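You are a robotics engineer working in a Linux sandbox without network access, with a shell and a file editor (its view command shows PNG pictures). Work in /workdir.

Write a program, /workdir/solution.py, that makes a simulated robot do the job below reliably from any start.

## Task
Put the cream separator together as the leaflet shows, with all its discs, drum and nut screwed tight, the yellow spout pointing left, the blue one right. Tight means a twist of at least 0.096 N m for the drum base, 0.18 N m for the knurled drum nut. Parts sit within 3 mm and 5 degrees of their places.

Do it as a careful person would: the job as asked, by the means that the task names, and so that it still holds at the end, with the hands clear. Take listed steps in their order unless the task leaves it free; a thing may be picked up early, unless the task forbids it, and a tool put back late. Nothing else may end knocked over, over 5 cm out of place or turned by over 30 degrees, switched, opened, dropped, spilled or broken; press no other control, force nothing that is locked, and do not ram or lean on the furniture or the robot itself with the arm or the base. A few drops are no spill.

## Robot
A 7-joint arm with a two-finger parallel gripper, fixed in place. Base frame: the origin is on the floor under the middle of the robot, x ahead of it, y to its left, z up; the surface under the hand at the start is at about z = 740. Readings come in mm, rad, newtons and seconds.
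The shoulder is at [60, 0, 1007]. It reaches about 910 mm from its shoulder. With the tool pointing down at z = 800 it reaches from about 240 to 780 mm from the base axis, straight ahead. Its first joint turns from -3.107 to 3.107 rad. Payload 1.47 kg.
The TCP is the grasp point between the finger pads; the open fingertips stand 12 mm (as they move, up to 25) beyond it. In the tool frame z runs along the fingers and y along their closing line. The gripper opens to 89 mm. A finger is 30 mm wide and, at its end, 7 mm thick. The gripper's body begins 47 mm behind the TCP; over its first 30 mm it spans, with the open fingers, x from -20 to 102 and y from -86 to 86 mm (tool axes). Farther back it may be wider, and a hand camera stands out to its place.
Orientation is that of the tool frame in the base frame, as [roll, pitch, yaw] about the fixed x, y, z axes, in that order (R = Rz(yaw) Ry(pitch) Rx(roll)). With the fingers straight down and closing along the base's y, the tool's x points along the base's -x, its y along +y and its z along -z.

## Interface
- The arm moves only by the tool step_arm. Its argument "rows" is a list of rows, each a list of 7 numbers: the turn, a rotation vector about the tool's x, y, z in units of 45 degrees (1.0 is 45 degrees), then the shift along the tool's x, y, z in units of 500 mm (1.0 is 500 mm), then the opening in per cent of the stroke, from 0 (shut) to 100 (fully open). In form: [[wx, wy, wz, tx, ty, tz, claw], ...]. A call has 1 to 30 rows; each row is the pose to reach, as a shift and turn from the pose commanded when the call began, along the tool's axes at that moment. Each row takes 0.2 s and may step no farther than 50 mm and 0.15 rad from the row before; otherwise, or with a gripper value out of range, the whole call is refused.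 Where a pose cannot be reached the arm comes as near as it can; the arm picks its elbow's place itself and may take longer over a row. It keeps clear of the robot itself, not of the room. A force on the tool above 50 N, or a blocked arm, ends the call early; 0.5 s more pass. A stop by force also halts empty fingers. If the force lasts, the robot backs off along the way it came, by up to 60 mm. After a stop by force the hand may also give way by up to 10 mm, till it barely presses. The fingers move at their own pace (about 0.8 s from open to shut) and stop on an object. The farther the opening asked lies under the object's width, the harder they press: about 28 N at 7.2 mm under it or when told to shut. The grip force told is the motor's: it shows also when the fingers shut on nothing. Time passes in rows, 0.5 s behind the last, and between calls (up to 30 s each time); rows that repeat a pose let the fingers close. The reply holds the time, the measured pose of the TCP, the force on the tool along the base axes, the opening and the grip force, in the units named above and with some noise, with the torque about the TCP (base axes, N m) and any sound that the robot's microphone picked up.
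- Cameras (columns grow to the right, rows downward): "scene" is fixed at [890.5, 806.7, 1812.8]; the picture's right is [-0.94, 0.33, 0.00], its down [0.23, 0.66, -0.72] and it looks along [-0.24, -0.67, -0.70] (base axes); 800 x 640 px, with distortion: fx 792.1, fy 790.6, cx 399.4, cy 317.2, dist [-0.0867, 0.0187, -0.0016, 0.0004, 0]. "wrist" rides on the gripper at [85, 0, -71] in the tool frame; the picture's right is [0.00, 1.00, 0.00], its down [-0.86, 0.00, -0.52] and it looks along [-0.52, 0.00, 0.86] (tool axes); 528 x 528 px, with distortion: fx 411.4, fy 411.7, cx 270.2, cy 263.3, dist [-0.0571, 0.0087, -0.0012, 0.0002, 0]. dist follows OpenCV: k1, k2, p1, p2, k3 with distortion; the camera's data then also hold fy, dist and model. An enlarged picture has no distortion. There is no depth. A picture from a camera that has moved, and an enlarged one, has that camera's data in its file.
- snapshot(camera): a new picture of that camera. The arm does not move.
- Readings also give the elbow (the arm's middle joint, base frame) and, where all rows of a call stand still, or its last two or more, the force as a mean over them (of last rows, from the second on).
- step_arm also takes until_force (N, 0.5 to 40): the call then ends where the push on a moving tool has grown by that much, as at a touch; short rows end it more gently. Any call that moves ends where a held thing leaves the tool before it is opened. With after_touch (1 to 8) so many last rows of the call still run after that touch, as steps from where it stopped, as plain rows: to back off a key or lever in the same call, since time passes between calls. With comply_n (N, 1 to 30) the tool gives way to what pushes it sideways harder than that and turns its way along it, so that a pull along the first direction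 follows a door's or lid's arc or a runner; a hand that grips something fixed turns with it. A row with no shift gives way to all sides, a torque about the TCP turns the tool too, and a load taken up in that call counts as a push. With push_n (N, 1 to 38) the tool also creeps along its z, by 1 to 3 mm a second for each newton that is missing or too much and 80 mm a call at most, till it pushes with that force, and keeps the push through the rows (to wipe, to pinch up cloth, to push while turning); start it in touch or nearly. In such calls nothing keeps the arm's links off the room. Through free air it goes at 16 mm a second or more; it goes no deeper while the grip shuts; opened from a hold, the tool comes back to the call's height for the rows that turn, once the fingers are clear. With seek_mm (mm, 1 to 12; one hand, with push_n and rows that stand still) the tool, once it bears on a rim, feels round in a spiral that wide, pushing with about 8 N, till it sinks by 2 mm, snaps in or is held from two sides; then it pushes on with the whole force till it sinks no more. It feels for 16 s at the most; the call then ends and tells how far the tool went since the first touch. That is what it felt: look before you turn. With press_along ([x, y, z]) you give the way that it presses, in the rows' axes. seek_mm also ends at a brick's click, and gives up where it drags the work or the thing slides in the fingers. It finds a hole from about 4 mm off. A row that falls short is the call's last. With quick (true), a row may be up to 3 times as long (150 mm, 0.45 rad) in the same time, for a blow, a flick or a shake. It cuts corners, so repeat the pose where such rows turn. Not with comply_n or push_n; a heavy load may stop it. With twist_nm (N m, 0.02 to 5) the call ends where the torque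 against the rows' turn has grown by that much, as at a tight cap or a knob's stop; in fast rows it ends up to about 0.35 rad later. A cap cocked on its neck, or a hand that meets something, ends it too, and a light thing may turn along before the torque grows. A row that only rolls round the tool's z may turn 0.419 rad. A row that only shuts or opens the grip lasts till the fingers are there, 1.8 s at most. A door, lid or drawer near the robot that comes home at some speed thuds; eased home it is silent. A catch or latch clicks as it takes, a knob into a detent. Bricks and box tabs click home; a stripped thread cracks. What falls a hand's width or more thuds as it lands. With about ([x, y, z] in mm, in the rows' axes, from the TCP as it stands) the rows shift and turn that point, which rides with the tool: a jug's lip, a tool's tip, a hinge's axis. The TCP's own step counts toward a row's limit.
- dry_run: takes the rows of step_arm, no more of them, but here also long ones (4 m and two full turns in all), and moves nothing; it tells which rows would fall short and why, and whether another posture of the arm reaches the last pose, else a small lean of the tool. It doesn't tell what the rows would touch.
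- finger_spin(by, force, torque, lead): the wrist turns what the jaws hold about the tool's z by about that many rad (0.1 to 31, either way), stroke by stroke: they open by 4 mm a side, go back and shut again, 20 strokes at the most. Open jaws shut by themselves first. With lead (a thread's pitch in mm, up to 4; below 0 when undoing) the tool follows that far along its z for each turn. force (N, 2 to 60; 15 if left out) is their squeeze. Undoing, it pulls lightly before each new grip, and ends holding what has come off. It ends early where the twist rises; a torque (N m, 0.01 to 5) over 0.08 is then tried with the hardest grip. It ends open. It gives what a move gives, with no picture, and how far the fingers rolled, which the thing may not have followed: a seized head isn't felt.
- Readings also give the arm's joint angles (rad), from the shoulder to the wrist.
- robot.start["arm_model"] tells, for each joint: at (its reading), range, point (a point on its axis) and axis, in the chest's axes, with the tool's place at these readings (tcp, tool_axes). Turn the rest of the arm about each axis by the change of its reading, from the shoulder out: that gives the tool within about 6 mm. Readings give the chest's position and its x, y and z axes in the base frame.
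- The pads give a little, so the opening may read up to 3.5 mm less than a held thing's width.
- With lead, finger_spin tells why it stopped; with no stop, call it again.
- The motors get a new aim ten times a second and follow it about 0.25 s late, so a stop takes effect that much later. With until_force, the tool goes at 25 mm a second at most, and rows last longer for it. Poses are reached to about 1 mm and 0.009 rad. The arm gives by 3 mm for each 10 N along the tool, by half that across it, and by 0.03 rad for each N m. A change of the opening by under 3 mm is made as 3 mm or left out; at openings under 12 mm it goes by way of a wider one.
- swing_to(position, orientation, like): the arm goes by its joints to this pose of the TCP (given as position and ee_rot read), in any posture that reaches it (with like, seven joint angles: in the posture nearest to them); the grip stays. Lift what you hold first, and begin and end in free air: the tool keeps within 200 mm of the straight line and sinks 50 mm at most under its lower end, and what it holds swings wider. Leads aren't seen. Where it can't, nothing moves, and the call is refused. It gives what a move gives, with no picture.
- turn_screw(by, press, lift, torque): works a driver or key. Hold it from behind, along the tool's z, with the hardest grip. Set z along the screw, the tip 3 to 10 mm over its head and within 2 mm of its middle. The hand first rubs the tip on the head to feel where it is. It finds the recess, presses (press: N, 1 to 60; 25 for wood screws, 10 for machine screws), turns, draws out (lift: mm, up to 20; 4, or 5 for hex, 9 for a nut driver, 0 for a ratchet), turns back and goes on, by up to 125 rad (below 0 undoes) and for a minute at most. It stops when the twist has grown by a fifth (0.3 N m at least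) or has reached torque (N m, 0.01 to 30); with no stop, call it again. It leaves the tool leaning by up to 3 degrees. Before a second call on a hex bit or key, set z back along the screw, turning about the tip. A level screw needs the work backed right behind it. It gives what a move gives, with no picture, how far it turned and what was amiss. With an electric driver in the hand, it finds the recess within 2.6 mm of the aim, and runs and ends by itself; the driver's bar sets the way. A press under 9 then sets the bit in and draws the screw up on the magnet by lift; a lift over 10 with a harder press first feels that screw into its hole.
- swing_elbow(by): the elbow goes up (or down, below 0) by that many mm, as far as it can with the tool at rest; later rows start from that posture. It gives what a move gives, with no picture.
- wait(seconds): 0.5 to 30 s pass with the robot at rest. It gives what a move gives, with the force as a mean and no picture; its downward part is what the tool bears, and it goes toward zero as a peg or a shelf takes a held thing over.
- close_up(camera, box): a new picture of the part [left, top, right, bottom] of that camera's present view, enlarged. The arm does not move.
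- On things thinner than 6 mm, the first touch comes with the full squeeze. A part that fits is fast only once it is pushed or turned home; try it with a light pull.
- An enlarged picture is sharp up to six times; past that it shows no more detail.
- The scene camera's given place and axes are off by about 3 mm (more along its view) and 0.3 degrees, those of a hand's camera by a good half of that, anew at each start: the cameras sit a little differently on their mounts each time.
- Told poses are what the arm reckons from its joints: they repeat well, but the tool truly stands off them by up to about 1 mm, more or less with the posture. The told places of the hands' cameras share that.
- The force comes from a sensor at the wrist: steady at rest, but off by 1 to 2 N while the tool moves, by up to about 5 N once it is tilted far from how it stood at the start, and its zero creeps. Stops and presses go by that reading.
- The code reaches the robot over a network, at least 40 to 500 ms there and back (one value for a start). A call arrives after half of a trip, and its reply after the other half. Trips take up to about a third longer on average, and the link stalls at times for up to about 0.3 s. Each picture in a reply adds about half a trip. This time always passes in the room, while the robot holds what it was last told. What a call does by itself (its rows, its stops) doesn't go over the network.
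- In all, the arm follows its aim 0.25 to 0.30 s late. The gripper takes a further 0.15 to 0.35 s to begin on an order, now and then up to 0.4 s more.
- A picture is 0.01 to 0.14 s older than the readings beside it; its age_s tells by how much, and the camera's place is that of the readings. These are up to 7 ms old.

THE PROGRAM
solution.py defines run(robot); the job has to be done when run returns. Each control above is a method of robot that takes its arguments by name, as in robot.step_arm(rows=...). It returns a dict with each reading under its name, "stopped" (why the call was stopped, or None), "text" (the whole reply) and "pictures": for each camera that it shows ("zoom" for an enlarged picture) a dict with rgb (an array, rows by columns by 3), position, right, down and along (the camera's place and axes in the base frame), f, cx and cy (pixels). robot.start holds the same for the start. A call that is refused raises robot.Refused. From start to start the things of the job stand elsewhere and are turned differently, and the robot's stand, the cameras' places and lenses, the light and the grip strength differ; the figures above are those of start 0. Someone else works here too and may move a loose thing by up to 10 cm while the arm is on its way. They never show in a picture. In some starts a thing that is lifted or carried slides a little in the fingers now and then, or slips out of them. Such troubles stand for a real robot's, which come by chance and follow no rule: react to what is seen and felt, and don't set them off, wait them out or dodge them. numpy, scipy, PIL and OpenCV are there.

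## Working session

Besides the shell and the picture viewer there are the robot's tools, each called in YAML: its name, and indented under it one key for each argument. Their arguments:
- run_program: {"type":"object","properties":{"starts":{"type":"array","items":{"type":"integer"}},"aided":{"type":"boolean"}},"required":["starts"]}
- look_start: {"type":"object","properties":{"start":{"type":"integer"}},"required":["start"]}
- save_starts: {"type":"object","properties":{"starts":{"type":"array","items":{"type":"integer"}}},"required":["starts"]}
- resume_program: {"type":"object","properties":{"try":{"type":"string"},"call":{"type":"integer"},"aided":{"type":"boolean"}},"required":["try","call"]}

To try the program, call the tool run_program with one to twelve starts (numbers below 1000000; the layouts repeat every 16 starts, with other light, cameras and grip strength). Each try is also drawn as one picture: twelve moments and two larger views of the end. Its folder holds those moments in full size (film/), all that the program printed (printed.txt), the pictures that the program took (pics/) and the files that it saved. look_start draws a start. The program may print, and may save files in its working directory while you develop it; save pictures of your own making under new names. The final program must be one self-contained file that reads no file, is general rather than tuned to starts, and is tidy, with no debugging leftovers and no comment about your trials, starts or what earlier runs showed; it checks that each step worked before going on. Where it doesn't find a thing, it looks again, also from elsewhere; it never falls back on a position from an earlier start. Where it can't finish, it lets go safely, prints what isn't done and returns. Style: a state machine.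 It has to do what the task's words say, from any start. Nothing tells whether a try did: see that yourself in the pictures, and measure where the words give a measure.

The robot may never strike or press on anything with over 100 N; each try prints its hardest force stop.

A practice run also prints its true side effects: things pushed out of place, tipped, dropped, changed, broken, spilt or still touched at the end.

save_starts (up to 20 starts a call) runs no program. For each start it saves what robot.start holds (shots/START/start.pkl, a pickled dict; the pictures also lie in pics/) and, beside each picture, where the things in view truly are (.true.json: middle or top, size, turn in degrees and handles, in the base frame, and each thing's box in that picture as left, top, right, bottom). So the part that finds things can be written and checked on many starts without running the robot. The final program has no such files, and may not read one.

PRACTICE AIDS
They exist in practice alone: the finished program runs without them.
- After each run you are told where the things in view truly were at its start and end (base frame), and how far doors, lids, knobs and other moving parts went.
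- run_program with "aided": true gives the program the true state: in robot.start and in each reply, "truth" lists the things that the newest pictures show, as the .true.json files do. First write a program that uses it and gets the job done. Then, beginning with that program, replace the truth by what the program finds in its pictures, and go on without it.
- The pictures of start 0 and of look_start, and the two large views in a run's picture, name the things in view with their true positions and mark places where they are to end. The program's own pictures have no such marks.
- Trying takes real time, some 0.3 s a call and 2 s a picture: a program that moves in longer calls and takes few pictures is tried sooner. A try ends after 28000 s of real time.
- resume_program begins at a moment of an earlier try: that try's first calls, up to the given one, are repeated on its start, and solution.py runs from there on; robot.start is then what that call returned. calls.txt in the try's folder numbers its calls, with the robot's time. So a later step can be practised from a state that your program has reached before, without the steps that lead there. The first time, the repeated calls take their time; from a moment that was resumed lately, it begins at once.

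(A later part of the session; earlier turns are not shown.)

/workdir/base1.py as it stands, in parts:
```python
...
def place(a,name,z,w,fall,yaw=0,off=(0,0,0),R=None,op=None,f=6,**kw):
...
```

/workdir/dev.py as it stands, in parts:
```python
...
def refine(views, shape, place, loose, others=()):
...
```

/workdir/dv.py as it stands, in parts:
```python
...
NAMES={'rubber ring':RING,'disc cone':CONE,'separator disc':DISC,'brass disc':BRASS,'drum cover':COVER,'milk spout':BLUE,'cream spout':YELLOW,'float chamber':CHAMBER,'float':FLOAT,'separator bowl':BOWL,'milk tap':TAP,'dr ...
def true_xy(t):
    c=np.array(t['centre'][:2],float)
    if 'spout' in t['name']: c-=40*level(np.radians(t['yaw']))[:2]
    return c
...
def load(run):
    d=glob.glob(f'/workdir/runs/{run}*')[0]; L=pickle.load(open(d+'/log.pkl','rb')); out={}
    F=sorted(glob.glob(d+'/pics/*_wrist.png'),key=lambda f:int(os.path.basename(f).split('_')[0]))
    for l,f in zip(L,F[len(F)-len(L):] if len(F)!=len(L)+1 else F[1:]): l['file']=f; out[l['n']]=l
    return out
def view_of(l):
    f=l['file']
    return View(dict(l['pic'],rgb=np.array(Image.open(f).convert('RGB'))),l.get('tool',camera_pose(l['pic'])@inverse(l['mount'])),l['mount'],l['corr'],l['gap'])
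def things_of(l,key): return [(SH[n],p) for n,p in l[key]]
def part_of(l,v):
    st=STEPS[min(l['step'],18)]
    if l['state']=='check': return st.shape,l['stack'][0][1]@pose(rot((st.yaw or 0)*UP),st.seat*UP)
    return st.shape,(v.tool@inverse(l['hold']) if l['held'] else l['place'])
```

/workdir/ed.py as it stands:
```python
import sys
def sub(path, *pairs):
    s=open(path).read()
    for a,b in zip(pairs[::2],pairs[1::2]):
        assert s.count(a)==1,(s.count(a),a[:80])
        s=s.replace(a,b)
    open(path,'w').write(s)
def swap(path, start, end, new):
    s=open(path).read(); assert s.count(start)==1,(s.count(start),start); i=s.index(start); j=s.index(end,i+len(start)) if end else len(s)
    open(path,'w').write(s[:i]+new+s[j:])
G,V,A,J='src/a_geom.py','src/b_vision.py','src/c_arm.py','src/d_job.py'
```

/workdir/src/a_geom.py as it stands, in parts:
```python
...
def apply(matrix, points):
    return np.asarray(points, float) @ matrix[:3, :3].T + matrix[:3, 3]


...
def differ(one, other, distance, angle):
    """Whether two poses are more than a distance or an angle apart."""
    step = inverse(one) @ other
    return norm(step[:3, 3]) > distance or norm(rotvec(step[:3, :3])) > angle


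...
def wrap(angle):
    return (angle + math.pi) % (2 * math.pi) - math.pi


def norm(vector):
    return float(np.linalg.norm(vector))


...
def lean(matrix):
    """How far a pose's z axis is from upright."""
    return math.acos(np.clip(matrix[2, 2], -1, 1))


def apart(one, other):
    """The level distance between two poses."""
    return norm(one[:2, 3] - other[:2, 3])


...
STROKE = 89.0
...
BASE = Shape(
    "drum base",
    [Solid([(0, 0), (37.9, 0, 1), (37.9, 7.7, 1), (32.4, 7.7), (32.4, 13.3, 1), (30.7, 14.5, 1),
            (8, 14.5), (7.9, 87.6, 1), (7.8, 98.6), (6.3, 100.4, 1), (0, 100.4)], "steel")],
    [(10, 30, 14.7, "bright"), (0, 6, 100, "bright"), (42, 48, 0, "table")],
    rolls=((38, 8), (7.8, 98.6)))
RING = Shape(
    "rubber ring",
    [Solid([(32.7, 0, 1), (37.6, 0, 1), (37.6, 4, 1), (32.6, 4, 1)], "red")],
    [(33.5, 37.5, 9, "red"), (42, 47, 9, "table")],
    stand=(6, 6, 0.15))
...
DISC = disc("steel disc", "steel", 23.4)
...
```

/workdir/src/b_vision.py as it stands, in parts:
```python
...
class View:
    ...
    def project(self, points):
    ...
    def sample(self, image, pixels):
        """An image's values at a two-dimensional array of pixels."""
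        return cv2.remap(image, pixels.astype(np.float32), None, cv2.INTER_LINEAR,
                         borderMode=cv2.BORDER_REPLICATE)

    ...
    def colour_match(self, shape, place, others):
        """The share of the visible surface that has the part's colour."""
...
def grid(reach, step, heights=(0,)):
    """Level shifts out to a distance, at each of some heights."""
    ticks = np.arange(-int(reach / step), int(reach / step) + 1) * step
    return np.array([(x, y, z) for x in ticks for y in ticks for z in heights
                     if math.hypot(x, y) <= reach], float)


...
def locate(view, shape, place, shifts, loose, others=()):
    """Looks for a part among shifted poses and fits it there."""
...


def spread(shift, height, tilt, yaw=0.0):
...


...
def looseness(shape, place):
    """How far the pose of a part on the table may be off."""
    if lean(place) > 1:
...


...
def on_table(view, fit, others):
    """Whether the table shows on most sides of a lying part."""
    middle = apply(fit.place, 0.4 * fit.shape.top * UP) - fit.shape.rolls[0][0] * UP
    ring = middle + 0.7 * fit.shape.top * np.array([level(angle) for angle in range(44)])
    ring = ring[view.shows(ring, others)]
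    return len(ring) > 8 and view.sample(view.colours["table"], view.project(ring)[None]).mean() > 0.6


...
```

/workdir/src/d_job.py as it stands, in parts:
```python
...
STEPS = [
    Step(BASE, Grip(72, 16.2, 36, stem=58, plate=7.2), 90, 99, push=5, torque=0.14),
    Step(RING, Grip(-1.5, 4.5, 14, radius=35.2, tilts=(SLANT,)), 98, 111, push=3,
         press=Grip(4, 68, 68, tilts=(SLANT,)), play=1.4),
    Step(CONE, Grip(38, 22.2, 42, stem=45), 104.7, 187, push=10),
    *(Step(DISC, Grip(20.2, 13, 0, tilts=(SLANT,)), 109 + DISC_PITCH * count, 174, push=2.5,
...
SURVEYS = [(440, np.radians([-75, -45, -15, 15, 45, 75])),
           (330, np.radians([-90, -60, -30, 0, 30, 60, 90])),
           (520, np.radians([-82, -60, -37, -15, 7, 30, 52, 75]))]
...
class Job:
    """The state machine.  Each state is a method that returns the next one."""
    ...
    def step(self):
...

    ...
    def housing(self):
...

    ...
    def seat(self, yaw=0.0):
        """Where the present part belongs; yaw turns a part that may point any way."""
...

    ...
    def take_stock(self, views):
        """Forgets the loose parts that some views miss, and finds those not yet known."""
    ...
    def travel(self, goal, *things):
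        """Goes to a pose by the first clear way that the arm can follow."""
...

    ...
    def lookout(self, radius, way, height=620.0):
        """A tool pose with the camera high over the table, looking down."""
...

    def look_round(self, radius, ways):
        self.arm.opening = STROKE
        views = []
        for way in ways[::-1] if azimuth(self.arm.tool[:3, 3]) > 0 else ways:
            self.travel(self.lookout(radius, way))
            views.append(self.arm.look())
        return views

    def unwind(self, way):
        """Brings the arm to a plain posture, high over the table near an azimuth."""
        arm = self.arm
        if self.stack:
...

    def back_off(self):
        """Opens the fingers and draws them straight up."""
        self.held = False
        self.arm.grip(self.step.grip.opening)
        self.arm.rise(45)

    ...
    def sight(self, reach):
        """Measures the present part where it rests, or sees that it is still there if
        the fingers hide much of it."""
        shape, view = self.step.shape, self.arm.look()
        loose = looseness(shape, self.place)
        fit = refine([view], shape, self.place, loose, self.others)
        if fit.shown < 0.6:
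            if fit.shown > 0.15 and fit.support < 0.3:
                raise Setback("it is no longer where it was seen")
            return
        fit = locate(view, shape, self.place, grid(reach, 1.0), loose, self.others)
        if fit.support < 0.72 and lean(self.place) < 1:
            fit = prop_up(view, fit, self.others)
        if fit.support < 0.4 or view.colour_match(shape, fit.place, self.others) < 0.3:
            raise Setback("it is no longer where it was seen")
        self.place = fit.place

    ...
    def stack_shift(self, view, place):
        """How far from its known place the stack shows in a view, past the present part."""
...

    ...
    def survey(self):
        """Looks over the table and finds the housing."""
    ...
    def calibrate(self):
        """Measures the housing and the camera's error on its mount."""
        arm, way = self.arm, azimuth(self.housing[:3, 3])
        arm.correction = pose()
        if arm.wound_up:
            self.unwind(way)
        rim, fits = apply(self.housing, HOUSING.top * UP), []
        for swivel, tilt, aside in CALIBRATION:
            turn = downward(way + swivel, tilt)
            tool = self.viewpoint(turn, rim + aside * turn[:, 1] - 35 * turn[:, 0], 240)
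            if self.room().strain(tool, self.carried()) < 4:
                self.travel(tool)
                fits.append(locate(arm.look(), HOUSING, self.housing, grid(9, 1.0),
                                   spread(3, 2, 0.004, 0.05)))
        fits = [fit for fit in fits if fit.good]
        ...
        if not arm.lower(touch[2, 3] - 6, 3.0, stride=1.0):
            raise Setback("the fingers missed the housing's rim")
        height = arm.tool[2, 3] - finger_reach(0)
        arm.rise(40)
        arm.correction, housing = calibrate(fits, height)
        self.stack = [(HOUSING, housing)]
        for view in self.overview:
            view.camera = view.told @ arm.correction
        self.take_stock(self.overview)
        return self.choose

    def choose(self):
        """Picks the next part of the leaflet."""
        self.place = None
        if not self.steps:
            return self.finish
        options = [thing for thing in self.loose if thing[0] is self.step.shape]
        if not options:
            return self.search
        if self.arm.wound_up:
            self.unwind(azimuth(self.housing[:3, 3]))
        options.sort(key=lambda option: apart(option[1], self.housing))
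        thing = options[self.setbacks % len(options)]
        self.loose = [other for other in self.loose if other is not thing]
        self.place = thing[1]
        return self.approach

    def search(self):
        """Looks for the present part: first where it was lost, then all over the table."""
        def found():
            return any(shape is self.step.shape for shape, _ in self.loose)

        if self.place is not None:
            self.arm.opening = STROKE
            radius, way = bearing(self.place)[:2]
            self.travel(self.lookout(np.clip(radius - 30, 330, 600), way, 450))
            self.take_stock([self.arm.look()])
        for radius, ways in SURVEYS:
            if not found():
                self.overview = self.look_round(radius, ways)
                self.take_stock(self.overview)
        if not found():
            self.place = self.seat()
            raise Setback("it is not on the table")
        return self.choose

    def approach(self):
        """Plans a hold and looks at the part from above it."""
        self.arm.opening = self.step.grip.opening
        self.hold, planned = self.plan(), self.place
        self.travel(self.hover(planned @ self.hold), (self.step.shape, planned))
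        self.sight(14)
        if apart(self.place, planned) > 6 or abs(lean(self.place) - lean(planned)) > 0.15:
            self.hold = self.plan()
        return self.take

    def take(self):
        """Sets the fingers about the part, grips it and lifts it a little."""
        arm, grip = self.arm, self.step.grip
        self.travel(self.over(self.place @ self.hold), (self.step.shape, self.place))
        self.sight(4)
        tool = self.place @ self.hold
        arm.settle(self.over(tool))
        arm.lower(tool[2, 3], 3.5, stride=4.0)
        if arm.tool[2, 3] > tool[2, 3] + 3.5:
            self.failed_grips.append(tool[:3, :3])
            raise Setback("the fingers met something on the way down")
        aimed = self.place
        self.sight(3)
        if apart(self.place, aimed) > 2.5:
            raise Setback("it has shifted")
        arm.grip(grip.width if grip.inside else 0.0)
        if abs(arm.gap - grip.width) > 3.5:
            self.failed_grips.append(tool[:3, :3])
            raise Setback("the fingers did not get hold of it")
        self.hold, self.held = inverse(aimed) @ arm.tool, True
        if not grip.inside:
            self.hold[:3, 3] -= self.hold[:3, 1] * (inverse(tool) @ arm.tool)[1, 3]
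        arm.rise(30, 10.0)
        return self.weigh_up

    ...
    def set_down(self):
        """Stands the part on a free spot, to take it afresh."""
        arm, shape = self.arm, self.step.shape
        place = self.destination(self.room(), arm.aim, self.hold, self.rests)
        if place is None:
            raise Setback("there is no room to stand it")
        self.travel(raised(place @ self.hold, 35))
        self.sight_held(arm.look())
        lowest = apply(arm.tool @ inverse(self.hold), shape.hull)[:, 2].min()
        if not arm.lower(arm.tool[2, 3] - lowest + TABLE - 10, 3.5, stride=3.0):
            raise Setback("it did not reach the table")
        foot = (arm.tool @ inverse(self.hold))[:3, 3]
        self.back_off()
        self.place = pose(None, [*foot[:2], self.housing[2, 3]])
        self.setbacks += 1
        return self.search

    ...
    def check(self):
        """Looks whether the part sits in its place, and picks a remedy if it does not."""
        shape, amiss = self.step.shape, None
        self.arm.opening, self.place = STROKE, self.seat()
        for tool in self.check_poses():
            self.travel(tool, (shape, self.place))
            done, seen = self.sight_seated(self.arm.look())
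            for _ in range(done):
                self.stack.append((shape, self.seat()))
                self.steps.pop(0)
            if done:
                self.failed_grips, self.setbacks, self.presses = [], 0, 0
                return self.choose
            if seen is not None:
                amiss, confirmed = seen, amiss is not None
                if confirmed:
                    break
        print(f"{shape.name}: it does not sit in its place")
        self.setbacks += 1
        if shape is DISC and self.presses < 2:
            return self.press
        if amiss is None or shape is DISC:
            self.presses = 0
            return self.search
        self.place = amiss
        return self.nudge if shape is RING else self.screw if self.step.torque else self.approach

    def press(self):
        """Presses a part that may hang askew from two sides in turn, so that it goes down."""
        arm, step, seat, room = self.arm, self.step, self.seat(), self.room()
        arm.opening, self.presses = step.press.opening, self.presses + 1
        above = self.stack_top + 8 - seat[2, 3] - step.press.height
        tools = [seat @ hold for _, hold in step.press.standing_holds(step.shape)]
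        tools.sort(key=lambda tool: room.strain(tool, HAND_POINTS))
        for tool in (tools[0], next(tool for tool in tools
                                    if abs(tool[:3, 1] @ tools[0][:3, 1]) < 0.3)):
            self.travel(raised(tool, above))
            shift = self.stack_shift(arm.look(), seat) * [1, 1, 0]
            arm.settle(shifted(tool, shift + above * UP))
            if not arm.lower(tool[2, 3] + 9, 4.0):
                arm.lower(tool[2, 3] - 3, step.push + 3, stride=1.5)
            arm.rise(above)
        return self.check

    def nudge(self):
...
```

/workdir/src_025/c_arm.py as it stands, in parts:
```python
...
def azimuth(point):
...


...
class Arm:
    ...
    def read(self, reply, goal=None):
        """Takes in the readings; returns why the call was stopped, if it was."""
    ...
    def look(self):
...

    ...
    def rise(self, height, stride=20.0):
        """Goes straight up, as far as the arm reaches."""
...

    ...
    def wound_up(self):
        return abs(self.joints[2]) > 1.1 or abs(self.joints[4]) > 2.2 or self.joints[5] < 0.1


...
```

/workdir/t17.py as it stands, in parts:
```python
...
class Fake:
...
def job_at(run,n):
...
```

```bash
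cd /workdir && sed -n '1,/CHOOSE rubber/p' runs/025_start30/out.txt | cut -c1-150 | grep -v "base s"; grep -h "calib rim" runs/02[45]*/out.txt
```

```text
    0 SURVEY drum base #0 q 
    4    swing [0.483, -0.553, 0.005, 2.023, -0.002, 0.993, 0.002]
   36 CALIBRATE drum base #25 q 
   48    fit #30 housing s0.83 v0.85 d[ 0.3 -0.1 -0.1] lean 0.3 rot 1.2 
   54    fit #34 housing s0.81 v1.00 d[ 0.7 -0.3 -0.1] lean 0.4 rot 0.5 
   59    fit #38 housing s0.84 v0.88 d[-0.  -0.2 -0.4] lean 0.3 rot 1.3 
   64    fit #42 housing s0.86 v0.74 d[ 0.  -0.2 -0.6] lean 0.2 rot 1.3 
   70    fit #46 housing s0.81 v0.92 d[ 0.2 -0.2  0.4] lean 0.1 rot 1.2 
   75    fit #50 housing s0.86 v1.00 d[0.4 1.  1.7] lean 0.4 rot 1.2 
   81    fit #54 housing s0.77 v0.90 d[ 0.3 -0.1 -0.2] lean 0.1 rot 1.3 
   92    lower TOUCH z 876.3 F [0.1 0.1 0.4]
   94    calib rim 851.1 [-1.5  2.   0.5] [ 3.2  0.3 -3.8] housing [548.1 -61.1 739.8] yaw 0.3
   94    stock 18 of 19
   94 CHOOSE drum base #59 q [ 0.4 -0.1 -0.6  2.3 -0.1  0.9  0. ]
   94 APPROACH drum base #59 q 
   94    plan r 347 swivel 0.55 tilt -0.60
  131 TAKE drum base #64 q 
  142    lower free z 37.4 F [-0.2  0.3  0.6]
  146    grip (0.0,) 15.6
  149 WEIGH_UP drum base #74 q 
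  150 SET_DOWN drum base #76 q 
  163    lower TOUCH z -1.1 F [-0.7 -0.3 -1.5]
  165    grip (36,) 36.4
  167 SEARCH drum base #83 q 
  175    stock 18 of 19
  175 CHOOSE drum base #87 q [ 0.  -0.5  0.3  2.4  0.3  0.5 -0.2]
  175 APPROACH drum base #87 q 
  175    plan r 531 swivel -0.09 tilt 0.00
  182 TAKE drum base #92 q 
  192    lower free z -0.8 F [ 0.2 -0.1  0.3]
  196    grip (0.0,) 15.6
  198 WEIGH_UP drum base #102 q 
  199 PUT_ON drum base #104 q 
  205    fit #108 housing s0.76 v0.75 d[-0.1  0.2 -0.8] lean 0.0 rot 0.0 
  205    stack shift [-0.1  0.2 -0.8]
  208    lower free z 108.1 F [ 0.4 -0.2 -1.9]
  213    lower TOUCH z 93.7 F [ 0.8  0.1 -2.2]
  213 SCREW drum base #112 q 
  214    grip (26.2,) 26.5
  278    spin [548.4, -59.9, 927.8] 18.151 None 25.2
  301    spin [547.8, -59.8, 927.8] 0.367 the twist at the wrist rose to the torque asked for 25.2
  302    grip (36,) 36.4
  304 CHECK drum base #119 q 
  309    fit #123 housing s0.91 v0.84 d[ -0.4  -0.2 -90.1] lean 0.0 rot 0.0 
  309    stack shift [-0.4 -0.2 -0.1]
  309 CHOOSE rubber ring #123 q [-0.1  0.6 -0.   1.   0.   1.9 -0. ]
   79    calib rim 851.0 [-0.9 -0.6  0.1] [2.4 1.2 0.1] housing [497.9 -60.3 739.8] yaw 0.1
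   92    calib rim 851.0 [ 0.1  0.5 -1.2] [-0.2 -0.4  1.6] housing [547.8  39.7 739.7] yaw -0.1
   82    calib rim 851.6 [0.9 0.6 1.5] [ 0.1 -0.5 -0.6] housing [598.4  39.5 740.3] yaw -0.2
   86    calib rim 851.6 [-2.5  0.9 -1.2] [0.8 1.3 0.7] housing [547.8  40.5 740.3] yaw 0.0
   76    calib rim 851.1 [-0.  -0.2  2.3] [-1.4 -2.2  0.7] housing [498.   -9.6 739.9] yaw -0.0
   85    calib rim 851.3 [ 0.6  0.2 -2. ] [-0.6  0.8 -2.5] housing [548.   39.7 740. ] yaw -0.2
   90    calib rim 850.9 [-0.8 -1.5  1.3] [ 2.   0.4 -0.3] housing [547.9  89.8 739.7] yaw -0.1
   86    calib rim 851.5 [-2.   0.8 -1.1] [ 1.2 -1.9 -1.5] housing [548.8 -11.2 740.1] yaw -0.2
   93    calib rim 851.3 [-0.8 -1.1 -0.3] [ 1.  -0.7 -1.3] housing [ 416.1 -288.3  740.1] yaw -45.1
   90    calib rim 851.4 [-0.7  2.   2.1] [ 2.7  4.2 -1.7] housing [ 598.2 -109.   740.2] yaw 0.0
  103    calib rim 850.8 [2.  0.6 0.6] [ 0.   1.2 -1.3] housing [546.8  90.  739.7] yaw -0.1
   84    calib rim 851.7 [-0.5  1.3  3.6] [1.9 1.  1.6] housing [498.5  -9.8 740.3] yaw -0.2
   88    calib rim 851.2 [-1.2 -0.   1.5] [-2.3 -1.1  0.5] housing [548.3  90.1 739.9] yaw -0.2
   76    calib rim 851.1 [ 0.5 -1.   1.1] [-0.5  3.2 -0.7] housing [498.  -10.5 739.7] yaw 0.0
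   79    calib rim 850.8 [-1.4 -1.3 -1.4] [ 4.   0.3 -1.2] housing [497.9 -10.5 739.4] yaw -0.1
   94    calib rim 851.1 [-1.5  2.   0.5] [ 3.2  0.3 -3.8] housing [548.1 -61.1 739.8] yaw 0.3
   86    calib rim 851.4 [-1.4 -0.  -4.9] [-1.5 -3.3  1.3] housing [498.4 -10.7 740. ] yaw -0.4
```

```bash
cd /workdir && python3 - <<'EOF'
from ed import *
sub(A,'''        return abs(self.joints[2]) > 1.1 or abs(self.joints[4]) > 2.2 or self.joints[5] < 0.1
''','''        """Whether the elbow has strayed far from its plain place."""
        swing, _, upper_arm, _, forearm, bend, _ = self.joints
        aside = wrap(swing - azimuth(apply(self.tool, [0, 0, -200])))
        return abs(aside) > 0.9 or abs(upper_arm) > 1.1 or abs(forearm) > 2.2 or bend < 0.1
''')
sub(J,'''            self.travel(self.lookout(radius, way))
            views.append(self.arm.look())
        return views
''','''            try:
                self.travel(self.lookout(radius, way))
            except Setback:
                self.unwind(way)
            views.append(self.arm.look())
        return views
''','''    def back_off(self):''','''    def straighten(self):
        if self.arm.wound_up:
            self.unwind(azimuth(self.housing[:3, 3]))

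    def back_off(self):''','''        if arm.wound_up:
            self.unwind(way)
        rim,''','''        self.straighten()
        rim,''','''        if self.arm.wound_up:
            self.unwind(azimuth(self.housing[:3, 3]))
        options.sort(''','''        self.straighten()
        options.sort(''','''        self.take_stock(self.overview)
        return self.choose

    def choose(self):''','''        self.take_stock(self.overview)
        return self.count_parts

    def count_parts(self):
        """Looks from elsewhere while parts are unaccounted for, so as to run into none."""
        for radius, ways in SURVEYS[1:]:
            if len(self.loose) < len(self.steps):
                self.overview = self.look_round(radius, ways)
                self.take_stock(self.overview)
        return self.choose

    def choose(self):''',
'if apart(self.place, planned) > 6 or abs(lean(self.place) - lean(planned)) > 0.15:','if differ(self.place, planned, 7, 0.1):',
'''        fit = locate(view, shape, self.place, grid(reach, 1.0), loose, self.others)
        if fit.support < 0.72''','''        moved = locate(view, shape, self.place, grid(reach, 1.0), loose, self.others)
        if moved.support > fit.support - 0.1:
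            fit = moved
        if fit.support < 0.72''',
'if apart(self.place, aimed) > 2.5:','if apart(self.place, aimed) > (2.5 if lean(aimed) < 1 else 5):',
'''        self.back_off()
        return self.check

    def screw(self):''','''        self.back_off()
        return self.press if step.shape is RING else self.check

    def screw(self):''',
'''        self.arm.opening, self.place = STROKE, self.seat()
''','''        self.arm.opening, self.place = STROKE, self.seat()
        self.straighten()
''','if shape is DISC and self.presses < 2:','if self.step.press and self.presses < 2:',
'''        arm.opening, self.presses = step.press.opening, self.presses + 1
''','''        arm.opening, self.presses = step.press.opening, self.presses + 1
        self.straighten()
''','''            arm.rise(above)
        return self.check
''','''            proud = arm.tool[2, 3] - tool[2, 3]
            arm.rise(above)
        return self.press if proud > 2.2 and self.presses < 2 else self.check
''','''        if self.place is not None:
            self.arm.opening = STROKE
''','''        self.straighten()
        if self.place is not None:
            self.arm.opening = STROKE
''')
sub(V,'''    return len(ring) > 8 and view.sample(view.colours["table"], view.project(ring)[None]).mean() > 0.6
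''','''    if len(ring) < 9:
        return False
    return view.sample(view.colours["table"], view.project(ring)[None]).mean() > 0.6
''')
EOF
cat > t35.py <<'EOF'
# replay take_stock on the first survey(s) of runs and compare with the places later taken
exec(open('/workdir/t17.py').read())
for run in sys.argv[1:]:
    L=list(load(run).values()); corr=L[-1]['corr']; j=Job(Fake(int(run.split('start')[1])%16)); j.stack=things_of(L[-1],'stack')[:1]
    t0=time.time(); j.take_stock([view_of(dict(l,corr=corr)) for l in L[:6]]); o=[len(j.loose)]
    if len(j.loose)<19:
        more=[l for l in L if l['state']=='search' and l['step']==0]
        if len(more)>=13: j.take_stock([view_of(l) for l in more[6:13]]); o.append(len(j.loose))
    T=[(NAMES[t['name']],true_xy(t)) for l in L[:6] for t in l['truth'] if t['name'] in NAMES]+[(STEPS[l['step']].shape,l['place'][:2,3]) for l in L if l['state']=='take']
    for s,p in j.loose:
        d=min([norm(xy-p[:2,3]) for sh,xy in T if sh is s],default=-1)
        if d>4 or d<0 or (lean(p)>.3 and s is not BASE): o.append('%s off %.0f lean %.1f at %s'%(s.name,d,lean(p),p[:2,3].round()))
    print(run[2]+run[9:].rjust(3),*o,[s.name for s in Counter(x.shape for x in STEPS)-Counter(s for s,_ in j.loose)],'%.0fs'%(time.time()-t0),flush=True)
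EOF
(python3 t35.py $(ls runs | grep "^025") > v/o1.txt 2>&1 &) ; python3 t35.py $(ls runs | grep "^02[34]"); sleep 5; cat v/o1.txt
```

```text
3  0 19 [] 23s
3  1 19 [] 13s
3  3 19 drum nut off -1 lean 0.0 at [ 375. -204.] milk tap off -1 lean 0.0 at [ 600. -404.] [] 27s
3  4 19 [] 13s
4 10 19 [] 27s
4 11 19 [] 14s
4  2 19 [] 28s
4  3 19 [] 26s
4  6 19 [] 26s
4  7 19 [] 14s
4  8 19 drum nut off -1 lean 0.0 at [ 403. -161.] milk tap off -1 lean 0.0 at [ 599. -356.] drum base off -1 lean 1.8 at [534. 218.] [] 27s
4  9 19 [] 26s
5 16 19 [] 24s
5 17 19 milk tap off 6 lean 0.0 at [ 653. -559.] [] 13s
5 20 19 milk tap off -1 lean 0.0 at [ 598. -355.] [] 14s
5 21 19 [] 13s
5 24 19 [] 27s
5 28 19 [] 28s
5 29 19 [] 27s
5 30 19 drum nut off -1 lean 0.0 at [ 366. -398.] milk tap off -1 lean 0.0 at [ 599. -507.] [] 26s
5 31 19 [] 27s
```

```bash
cd /workdir && cat t18.py; cat > t36.py <<'EOF'
# stack_shift: locate against plain refine; colour match of the part in approach/take/check views
exec(open('/workdir/t17.py').read())
for run in sys.argv[1:]:
    L=load(run); o=[]; low=[]; j,_=job_at(run,max(L))
    for n,l in L.items():
        if l['state'] not in('put_on','check','approach','take'): continue
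        j.stack=things_of(l,'stack'); j.steps=STEPS[l['step']:]; v=view_of(l); sh,p=part_of(l,v)
        if l['state'] in('put_on','check'):
            a=j.stack_shift(v,p); k=max(k for k,(s,_) in enumerate(j.stack) if s.radius>60); s,known=j.stack[k]
            f=refine([v],s.body,known,spread(.8,.4,0),[(sh,p),*j.stack[k+1:]]); b=(f.place[:3,3]-known[:3,3])*f.good
            if norm(a[:2]-b[:2])>.5: o.append('#%d %s/%s new %s old %s s%.2f v%.2f'%(n,l['state'][:3],sh.name[-5:],a[:2].round(1),b[:2].round(1),f.support,f.shown))
        if l['state']!='put_on':
            f=locate(v,sh,p,grid(8,1),looseness(sh,p),j.stack)
            if f.support>.6 and f.shown>.3:
                c=v.colour_match(sh,f.place,j.stack)
                if c<.55: low.append('%s/%s %.2f'%(l['state'][:3],sh.name[-5:],c))
    print(run[2]+run[9:].rjust(3),'; '.join(o),'| LOW',*low,flush=True)
EOF
(python3 t36.py $(ls runs | grep "^025") > v/o1.txt 2>&1 &) ; python3 t36.py $(ls runs | grep "^024" | grep -v t8); sleep 45; cat v/o1.txt
```

```text
# python3 t18.py run ... : replays the check pictures
exec(open('t17.py').read())
_loc=locate; F=[]
def locate(*a):
    f=_loc(*a); F.append(f); return f
for run in sys.argv[1:]:
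    L=load(run)
    for n,l in L.items():
        if l['state']!='check': continue
        j=Job.__new__(Job); j.stack=[(s,p if k==0 else l['stack'][0][1]@pose(rot((STEPS[k-1].yaw or 0)*UP),STEPS[k-1].seat*UP)) for k,(s,p) in enumerate(things_of(l,'stack'))]; j.steps=STEPS[l['step']:]; j.loose=[]; view=view_of(l); o=[]
        for k in (0,1):
            if not j.steps: break
            F.clear(); done,am=j.sight_seated(view); seat=j.seat(); F[:]=F or [Fit(j.step.shape,seat)]
            o.append('%s %d%s s%.2f/%.2f c%.1f e%.1f'%(j.step.shape.name[-7:],done,'' if am is None else ' AMISS%s'%np.round(am[:3,3]-seat[:3,3]),F[0].support,F[-1].support,view.colour_match(*F[0].thing,j.stack),apart(F[0].place,shifted(seat,j.stack_shift(view,seat)))))
            j.stack.append((j.step.shape,seat)); j.steps=j.steps[1:]
        print(run[-1],n,'  | '.join(o))
4 10  | LOW
4 11 #568 put/amber new [0.1 0.8] old [-0.2  0.4] s0.82 v0.18 | LOW
4  2 #619 put/amber new [1.8 0.5] old [-0. -0.] s0.56 v0.13 | LOW
4  3 #595 put/amber new [1.2 1.2] old [ 0. -0.] s0.47 v0.17 | LOW
4  6  | LOW
4  7 #582 put/amber new [ 2.1 -0.4] old [-0.3  1.7] s0.62 v0.19 | LOW
4  9 #682 put/amber new [ 2.4 -0.6] old [-1.1  0.1] s0.67 v0.15 | LOW app/ base 0.54 tak/ base 0.55
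5 16 #612 put/amber new [ 0.7 -1.1] old [ 0.6 -0.6] s0.61 v0.20; #709 put/k tap new [ 0.4 -2.7] old [-0. -0.] s0.47 v0.80 | LOW
5 17 #639 put/amber new [1.4 0.6] old [ 0. -0.] s0.86 v0.14; #715 che/bowl new [-2.  -2.7] old [-0. -0.] s0.48 v0.18; #749 che/k tap new [-1.4 -2.9] old [0.1 0.3] s0.56 v0.98 | LOW
5 20 #603 che/spout new [-2.   0.5] old [-0.6  0.6] s0.73 v0.34; #666 che/amber new [ 0. -0.] old [ 0.2 -0.6] s0.94 v0.15 | LOW
5 21 #589 put/amber new [-0.1  0.8] old [0.3 0.1] s0.92 v0.18 | LOW tak/ disc 0.47 tak/ disc 0.54
5 24 #710 put/spout new [ 1.4 -0.5] old [ 0.7 -0.3] s0.65 v0.28; #742 put/amber new [1.3 0.2] old [0.6 0.8] s0.54 v0.17; #841 put/k tap new [ 3.2 -0.7] old [0. 0.] s0.39 v0.79 | LOW
5 28 #636 put/amber new [1.2 0.3] old [0.9 0.8] s0.78 v0.18 | LOW
5 29  | LOW tak/ disc 0.54
5 30 #180 put/ ring new [-2.6  0.6] old [-0. -0.] s0.33 v0.38 | LOW
5 31 #562 put/spout new [1.2 0. ] old [0.7 0.3] s0.71 v0.29 | LOW
```

```bash
cd /workdir; wc -l src/*.py; cat build.sh; cat src/a_geom.py
```

```text
  358 src/a_geom.py
  417 src/b_vision.py
  339 src/c_arm.py
  783 src/d_job.py
 1897 total
#!/bin/sh
# sh build.sh            -> final build ; sh build.sh dev [STOP_AT] -> with spy
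cat src/[a-z]_*.py > solution.py
if [ "$1" = dev ]; then
  echo "STOP_AT = ${2:-99}" >> solution.py
  echo "STATES = '$(sed -n '/-- the states/,$p' src/d_job.py | grep -o '^    def [a-z_]*(self)' | sed 's/    def //; s/(self)//' | tr '\n' ' ')'" >> solution.py
  cat dev.py >> solution.py
fi
python3 -m py_compile solution.py
"""Puts a cream separator together.

The hand camera finds the parts and measures each one on the table, in the
fingers and on the stack by fitting its outline to the picture.  A state
machine takes the parts in the leaflet's order and checks every step.
Lengths are in mm, angles in rad, and a pose is a 4 x 4 matrix.
"""
import itertools
import math
from collections import Counter

import cv2
import numpy as np
from scipy.optimize import least_squares
from scipy.spatial.transform import Rotation

UP = np.array([0.0, 0.0, 1.0])


# ---------------------------------------------------------------- poses

def pose(turn=None, place=(0, 0, 0)):
    matrix = np.eye(4)
    if turn is not None:
        matrix[:3, :3] = turn
    matrix[:3, 3] = place
    return matrix


def inverse(matrix):
    turn = matrix[:3, :3].T
    return pose(turn, -turn @ matrix[:3, 3])


def apply(matrix, points):
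    return np.asarray(points, float) @ matrix[:3, :3].T + matrix[:3, 3]


def rot(vector):
    return cv2.Rodrigues(np.array(vector, float))[0]


def rotvec(turn):
    return Rotation.from_matrix(turn).as_rotvec()


def shifted(matrix, shift):
    return pose(matrix[:3, :3], matrix[:3, 3] + shift)


def raised(matrix, height):
    return shifted(matrix, height * UP)


def turned(matrix, vector, about):
    """The pose after a turn, given in base axes, about a point."""
    turn = rot(vector)
    return pose(turn @ matrix[:3, :3], about + turn @ (matrix[:3, 3] - about))


def between(one, other, share):
    """The pose a share of the way from one pose to another."""
    step = inverse(one) @ other
    return one @ pose(rot(share * rotvec(step[:3, :3])), share * step[:3, 3])


def differ(one, other, distance, angle):
    """Whether two poses are more than a distance or an angle apart."""
    step = inverse(one) @ other
    return norm(step[:3, 3]) > distance or norm(rotvec(step[:3, :3])) > angle


def level(angle):
    return np.array([math.cos(angle), math.sin(angle), 0.0])


def heading(vector):
    return math.atan2(vector[1], vector[0])


def wrap(angle):
    return (angle + math.pi) % (2 * math.pi) - math.pi


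def norm(vector):
    return float(np.linalg.norm(vector))


def unit(vectors):
    length = np.linalg.norm(vectors, axis=-1, keepdims=True)
    return vectors / np.maximum(length, 1e-9)


def lean(matrix):
    """How far a pose's z axis is from upright."""
    return math.acos(np.clip(matrix[2, 2], -1, 1))


def apart(one, other):
    """The level distance between two poses."""
    return norm(one[:2, 3] - other[:2, 3])


def downward(yaw, tilt=0.0):
    """Tool axes: fingers down, camera toward yaw, fingers tilted that way."""
    return rot(yaw * UP) @ np.diag([1.0, -1.0, -1.0]) @ rot([0, tilt, 0])


# ---------------------------------------------------------------- the gripper

STROKE = 89.0
FINGER_HALF_WIDTH = 15.0


def finger_reach(gap):
    """How far the fingertips stand beyond the TCP at an opening."""
    return math.sqrt(55.0 ** 2 - (gap / 2 - 9) ** 2) - 29.1


def finger_boxes(gap):
    """The fingers and their links as boxes (low, high) in the tool frame."""
    tip, half = finger_reach(gap), gap / 2
    right = [((-15, half, tip - 42), (15, half + 7, tip)),
             ((-9, half, tip - 46), (9, half + 13, tip - 7)),
             ((-15, half * 0.5, -47), (15, half + 21, tip - 38)),
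             ((-8, half, -66), (8, half * 0.75 + 52, tip - 50 - gap * 0.1))]
    left = [((a[0], -b[1], a[2]), (b[0], -a[1], b[2])) for a, b in right]
    return np.array(right + left, float)


HAND_BOXES = np.array([((-26, -50, -100), (26, 50, -47)),
                       ((-37, -50, -165), (37, 50, -100)),
                       ((-55, -18, -124), (-30, 18, -82)),
                       ((74, -13, -101), (107, 13, -66)),
                       ((30, -6, -132), (80, 6, -90)),
                       ((-40, -53, -230), (40, 53, -165))], float)


def box_points(boxes, spacing):
    """Points on the faces of boxes."""
    points = []
    for low, high in boxes:
        ticks = [np.linspace(a, b, int((b - a) / spacing) + 2) for a, b in zip(low, high)]
        block = np.array(list(itertools.product(*ticks)))
        points.append(block[((block == low) | (block == high)).any(1)])
    return np.vstack(points)


HAND_POINTS = box_points(HAND_BOXES, 15.0)


# ---------------------------------------------------------------- the parts

def ray_spans(origins, rays, low, high):
    """Where rays enter and leave a box, as fractions of their length."""
    rays = np.where(np.abs(rays) < 1e-9, 1e-9, rays)
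    one, other = (low - origins) / rays, (high - origins) / rays
    return np.minimum(one, other).max(-1), np.maximum(one, other).min(-1)


class Solid:
    """A turned shape.  Its section runs anticlockwise through (r, z) points;
    a third number marks a corner that shows as a sharp circle."""

    CELL = 0.5

    def __init__(self, section, colour, place=None):
        self.section = np.array([point[:2] for point in section], float)
        self.circles = [point[:2] for point in section if len(point) > 2]
        self.colour = colour
        self.place = pose() if place is None else place
        self.radius, self.top = self.section.max(0)
        size = (int(self.top / self.CELL) + 8, int(self.radius / self.CELL) + 8)
        filled = np.zeros(size, np.uint8)
        corners = (self.section / self.CELL + [0, 3]) * 8
        cv2.fillPoly(filled, [corners.round().astype(np.int32)], 1, shift=3)
        self.core = cv2.erode(filled, np.ones((3, 3), np.uint8)) > 0

    def sides(self):
        """The faces as (one end, other end, outward normal) in (r, z)."""
        for one, other in zip(self.section, np.roll(self.section, -1, 0)):
            if one[0] > 0 or other[0] > 0:
                along = unit(other - one)
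                yield one, other, np.array([along[1], -along[0]])

    def outline(self, eye, spacing):
        """Points and tangents of the lines that show from a viewpoint."""
        points, tangents = [], []
        for radius, height in self.circles:
            count = int(np.clip(2 * math.pi * radius / spacing, 16, 90))
            angle = np.arange(count) * 2 * math.pi / count
            cos, sin = np.cos(angle), np.sin(angle)
            points.append(np.c_[radius * cos, radius * sin, 0 * cos + height])
            tangents.append(np.c_[-sin, cos, 0 * cos])
        distance = max(norm(eye[:2]), 1e-6)
        for one, other, normal in self.sides():
            length = norm(other - one)
            if normal[0] < 0.2 or length < 6:
                continue
            cosine = (normal @ one - normal[1] * eye[2]) / (normal[0] * distance)
            if abs(cosine) > 0.98:
                continue
            share = np.linspace(0.1, 0.9, int(length / spacing) + 2)[:, None]
            for sign in (1, -1):
                out = level(heading(eye) + sign * math.acos(cosine))
                start, end = (out * r + UP * z for r, z in (one, other))
                points.append(start + share * (end - start))
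                tangents.append(0 * share + unit(end - start))
        return np.vstack(points), np.vstack(tangents)

    def surface(self, spacing):
        """Points all over the surface, with their outward normals."""
        points, normals = [], []
        for one, other, normal in self.sides():
            rings = int(norm(other - one) / spacing + 0.8)
            for ring in range(rings):
                radius, height = one + (other - one) * (ring + 0.5) / rings
                count = max(6, int(2 * math.pi * radius / spacing))
                angle = np.arange(count) * 2 * math.pi / count
                out = np.c_[np.cos(angle), np.sin(angle), 0 * angle]
                points.append(out * radius + UP * height)
                normals.append(out * normal[0] + UP * normal[1])
        return np.vstack(points), np.vstack(normals)

    def hides(self, points, eye):
        """Which points, in this shape's frame, it hides from a viewpoint."""
        rays = eye - points
        high = np.array([self.radius, self.radius, self.top])
        enter, leave = ray_spans(points, rays, high * [-1, -1, 0], high)
        enter = np.maximum(enter, 1.2 / np.linalg.norm(rays, axis=1))
        hidden = enter < np.minimum(leave, 1)
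        share = np.linspace(enter[hidden], leave[hidden], 56).T[..., None]
        walk = points[hidden, None] + share * rays[hidden, None]
        column = np.hypot(walk[..., 0], walk[..., 1]) / self.CELL + 0.5
        row = walk[..., 2] / self.CELL + 3.5
        column = np.minimum(column.astype(int), self.core.shape[1] - 1)
        row = np.clip(row.astype(int), 0, self.core.shape[0] - 1)
        hidden[hidden] = self.core[row, column].any(1)
        return hidden


class Shape:
    """A part: solids and straight edges, with z up from its underside.

    marks: level rings (inner r, outer r, z, colour) that give it away from above.
    foot: the points of a plate or holder that stands on the table with it.
    stand: the height of its underside over the table, and by how much that and
    its tilt may differ.
    rolls: the two circles (r, z) that bear it when it lies on its side.
    """

    def __init__(self, name, solids, marks, lines=(), foot=None, stand=(0, 0.5, 0.003),
                 rolls=None):
        self.name, self.solids, self.marks = name, solids, marks
        self.lines, self.stand, self.rolls = lines, stand, rolls
        self.radius, self.top = solids[0].radius, solids[0].top
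        self.pipe = solids[1] if len(solids) > 1 else None
        self.keyed = bool(self.pipe or lines)
        self.body = Shape(name, solids[:1], marks) if self.keyed else self
        self.hull, self.cloud = (
            np.vstack([apply(solid.place, solid.surface(spacing)[0]) for solid in solids])
            for spacing in (max(5.0, self.radius / 5), 2.0))
        if foot is not None:
            self.cloud = np.vstack([self.cloud, foot])

    def lying(self, middle, yaw):
        """Its pose on its side, about a point of the table, the top toward yaw."""
        (low_r, low_z), (high_r, high_z) = self.rolls
        droop = math.atan2(low_r - high_r, high_z - low_z)
        height = low_r * math.cos(droop) + low_z * math.sin(droop)
        return pose(rot(yaw * UP) @ rot([0, math.pi / 2 + droop, 0]),
                    middle + height * UP - 0.3 * self.top * level(yaw))


def slab(half, height):
    return box_points([((-half, -half, height - 1), (half, half, height))], 2.0)


def spout(name, colour, top, collar, collar_top, collar_foot):
    pan = Solid([(collar_foot - 3.6, 2), (58, 0), (62, 0), (62, 6), (66, 6),
                 (66, top, 1), (62.4, top, 1), (62.4, 12), (collar_foot, 8),
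                 (collar, collar_top, 1), (collar - 3.5, collar_top, 1)], colour)
    pipe = Solid([(0, 0), (9, 0), (9, 79, 1), (0, 79)], colour,
                 pose(rot([0, 1.712, 0]), (66, 0, 22.4)))
    return Shape(name, [pan, pipe], [(42, 66, top - 8, colour), (70, 76, top, "table")])


def disc(name, colour, top):
    section = [(27.9, 0), (30.8, 0, 1), (14.45, 23.4), (14.45, top, 1), (11.25, top, 1),
               (11.25, 23.4)]
    if top == 23.4:
        del section[5], section[2]
    shade = "bright" if colour == "steel" else colour
    return Shape(name, [Solid(section, colour)],
                 [(0, 9, top, "dark"), (12, 15, top, shade), (16, 28, 11, colour)])


PLATE_EDGES = [apply(pose(rot(k * math.pi / 2 * UP)), [(84, -75, 8), (84, 75, 8)])
               for k in range(4)]

HOUSING = Shape(
    "housing",
    [Solid([(0, 8), (72.6, 8), (66.7, 80), (66.7, 111.4, 1), (62.4, 111.4, 1), (62.4, 79),
            (11, 79), (11, 90), (5, 90), (5, 101.3), (3.9, 102.4, 1), (0, 102.4)], "steel")],
    [(62, 67, 111.4, "bright"), (20, 55, 85, "steel"), (78, 96, 8, "red")],
    lines=PLATE_EDGES, foot=slab(84, 12.5))
BASE = Shape(
    "drum base",
    [Solid([(0, 0), (37.9, 0, 1), (37.9, 7.7, 1), (32.4, 7.7), (32.4, 13.3, 1), (30.7, 14.5, 1),
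            (8, 14.5), (7.9, 87.6, 1), (7.8, 98.6), (6.3, 100.4, 1), (0, 100.4)], "steel")],
    [(10, 30, 14.7, "bright"), (0, 6, 100, "bright"), (42, 48, 0, "table")],
    rolls=((38, 8), (7.8, 98.6)))
RING = Shape(
    "rubber ring",
    [Solid([(32.7, 0, 1), (37.6, 0, 1), (37.6, 4, 1), (32.6, 4, 1)], "red")],
    [(33.5, 37.5, 9, "red"), (42, 47, 9, "table")],
    stand=(6, 6, 0.15))
CONE = Shape(
    "disc cone",
    [Solid([(8.3, 0), (30.7, 0, 1), (14.4, 23.4), (11.1, 23.4), (11.1, 64), (9.9, 65.3, 1),
            (8.3, 65.3)], "dark")],
    [(0, 29, 4, "dark"), (0, 9, 60, "dark"), (35, 41, 0, "table")],
    rolls=((30.8, 0), (11.1, 64)))
DISC = disc("steel disc", "steel", 23.4)
BRASS = disc("brass disc", "gold", 35.1)
COVER = Shape(
    "drum cover",
    [Solid([(34.5, 0), (37.3, 0, 1), (37.3, 38.6, 1), (20.4, 62.2), (20.4, 76, 1),
            (8.3, 76, 1), (8.3, 73), (17, 73), (17, 61), (34.5, 37)], "steel")],
    [(0, 6, 76, "dark"), (10, 19, 76, "bright"), (22, 36, 50, "steel")])
NUT = Shape(
    "drum nut",
    [Solid([(8.1, 0), (16.5, 0, 1), (16.5, 12.6, 1), (8.1, 12.6, 1)], "gold")],
    [(0, 6, 12.7, "dark"), (9, 15, 12.7, "gold"), (21, 27, 0, "table")])
BLUE = spout("blue spout", "blue", 48.2, 43.8, 36.5, 43.8)
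YELLOW = spout("yellow spout", "gold", 40.2, 27.2, 30.6, 35)
CHAMBER = Shape(
    "float chamber",
    [Solid([(58, 0), (62, 0), (62, 6), (66.2, 6), (66.2, 9.5, 1), (58, 9.5), (58, 17.7, 1),
            (37.2, 17.7), (37.2, 53.2, 1), (33.6, 53.2, 1), (33.6, 17.7), (3.5, 17.7),
            (3.5, 14), (58, 14)], "steel")],
    [(39, 65, 15, "bright"), (0, 37, 40, "steel"), (71, 78, 0, "table")])
FLOAT = Shape(
    "float",
    [Solid([(0, 0), (24.8, 0), (27.7, 2.9, 1), (27.7, 8.9, 1), (24.8, 12), (6.6, 12), (6.6, 27),
            (5.4, 27.7, 1), (0, 27.7)], "red")],
    [(0, 26, 12, "red"), (32, 38, 0, "table")])
BOWL = Shape(
    "bowl",
    [Solid([(10.7, 0), (32.5, 0), (33, 6.5), (91, 46), (99.9, 102.8, 1), (95.5, 102.8, 1),
            (87, 48), (31, 11), (13.8, 11), (13.8, 30.4, 1), (10.7, 30.4, 1)], "steel")],
    [(96, 101, 102.3, "bright"), (30, 85, 50, "steel"), (106, 114, 102.3, "table")])
TAP = Shape(
    "milk tap",
    [Solid([(0, 0), (8.6, 0, 1), (9.1, 22.8, 1), (5, 25), (5, 101), (10.9, 103, 1),
            (10.9, 119, 1), (8, 122, 1), (0, 122)], "dark")],
    [(0, 9, 122, "dark"), (0, 4, 70, "dark"), (13, 23, 24.5, "wood")],
    foot=slab(30, 22.5), stand=(2.1, 1, 0.003), rolls=((8.6, 0), (10.9, 103)))
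```

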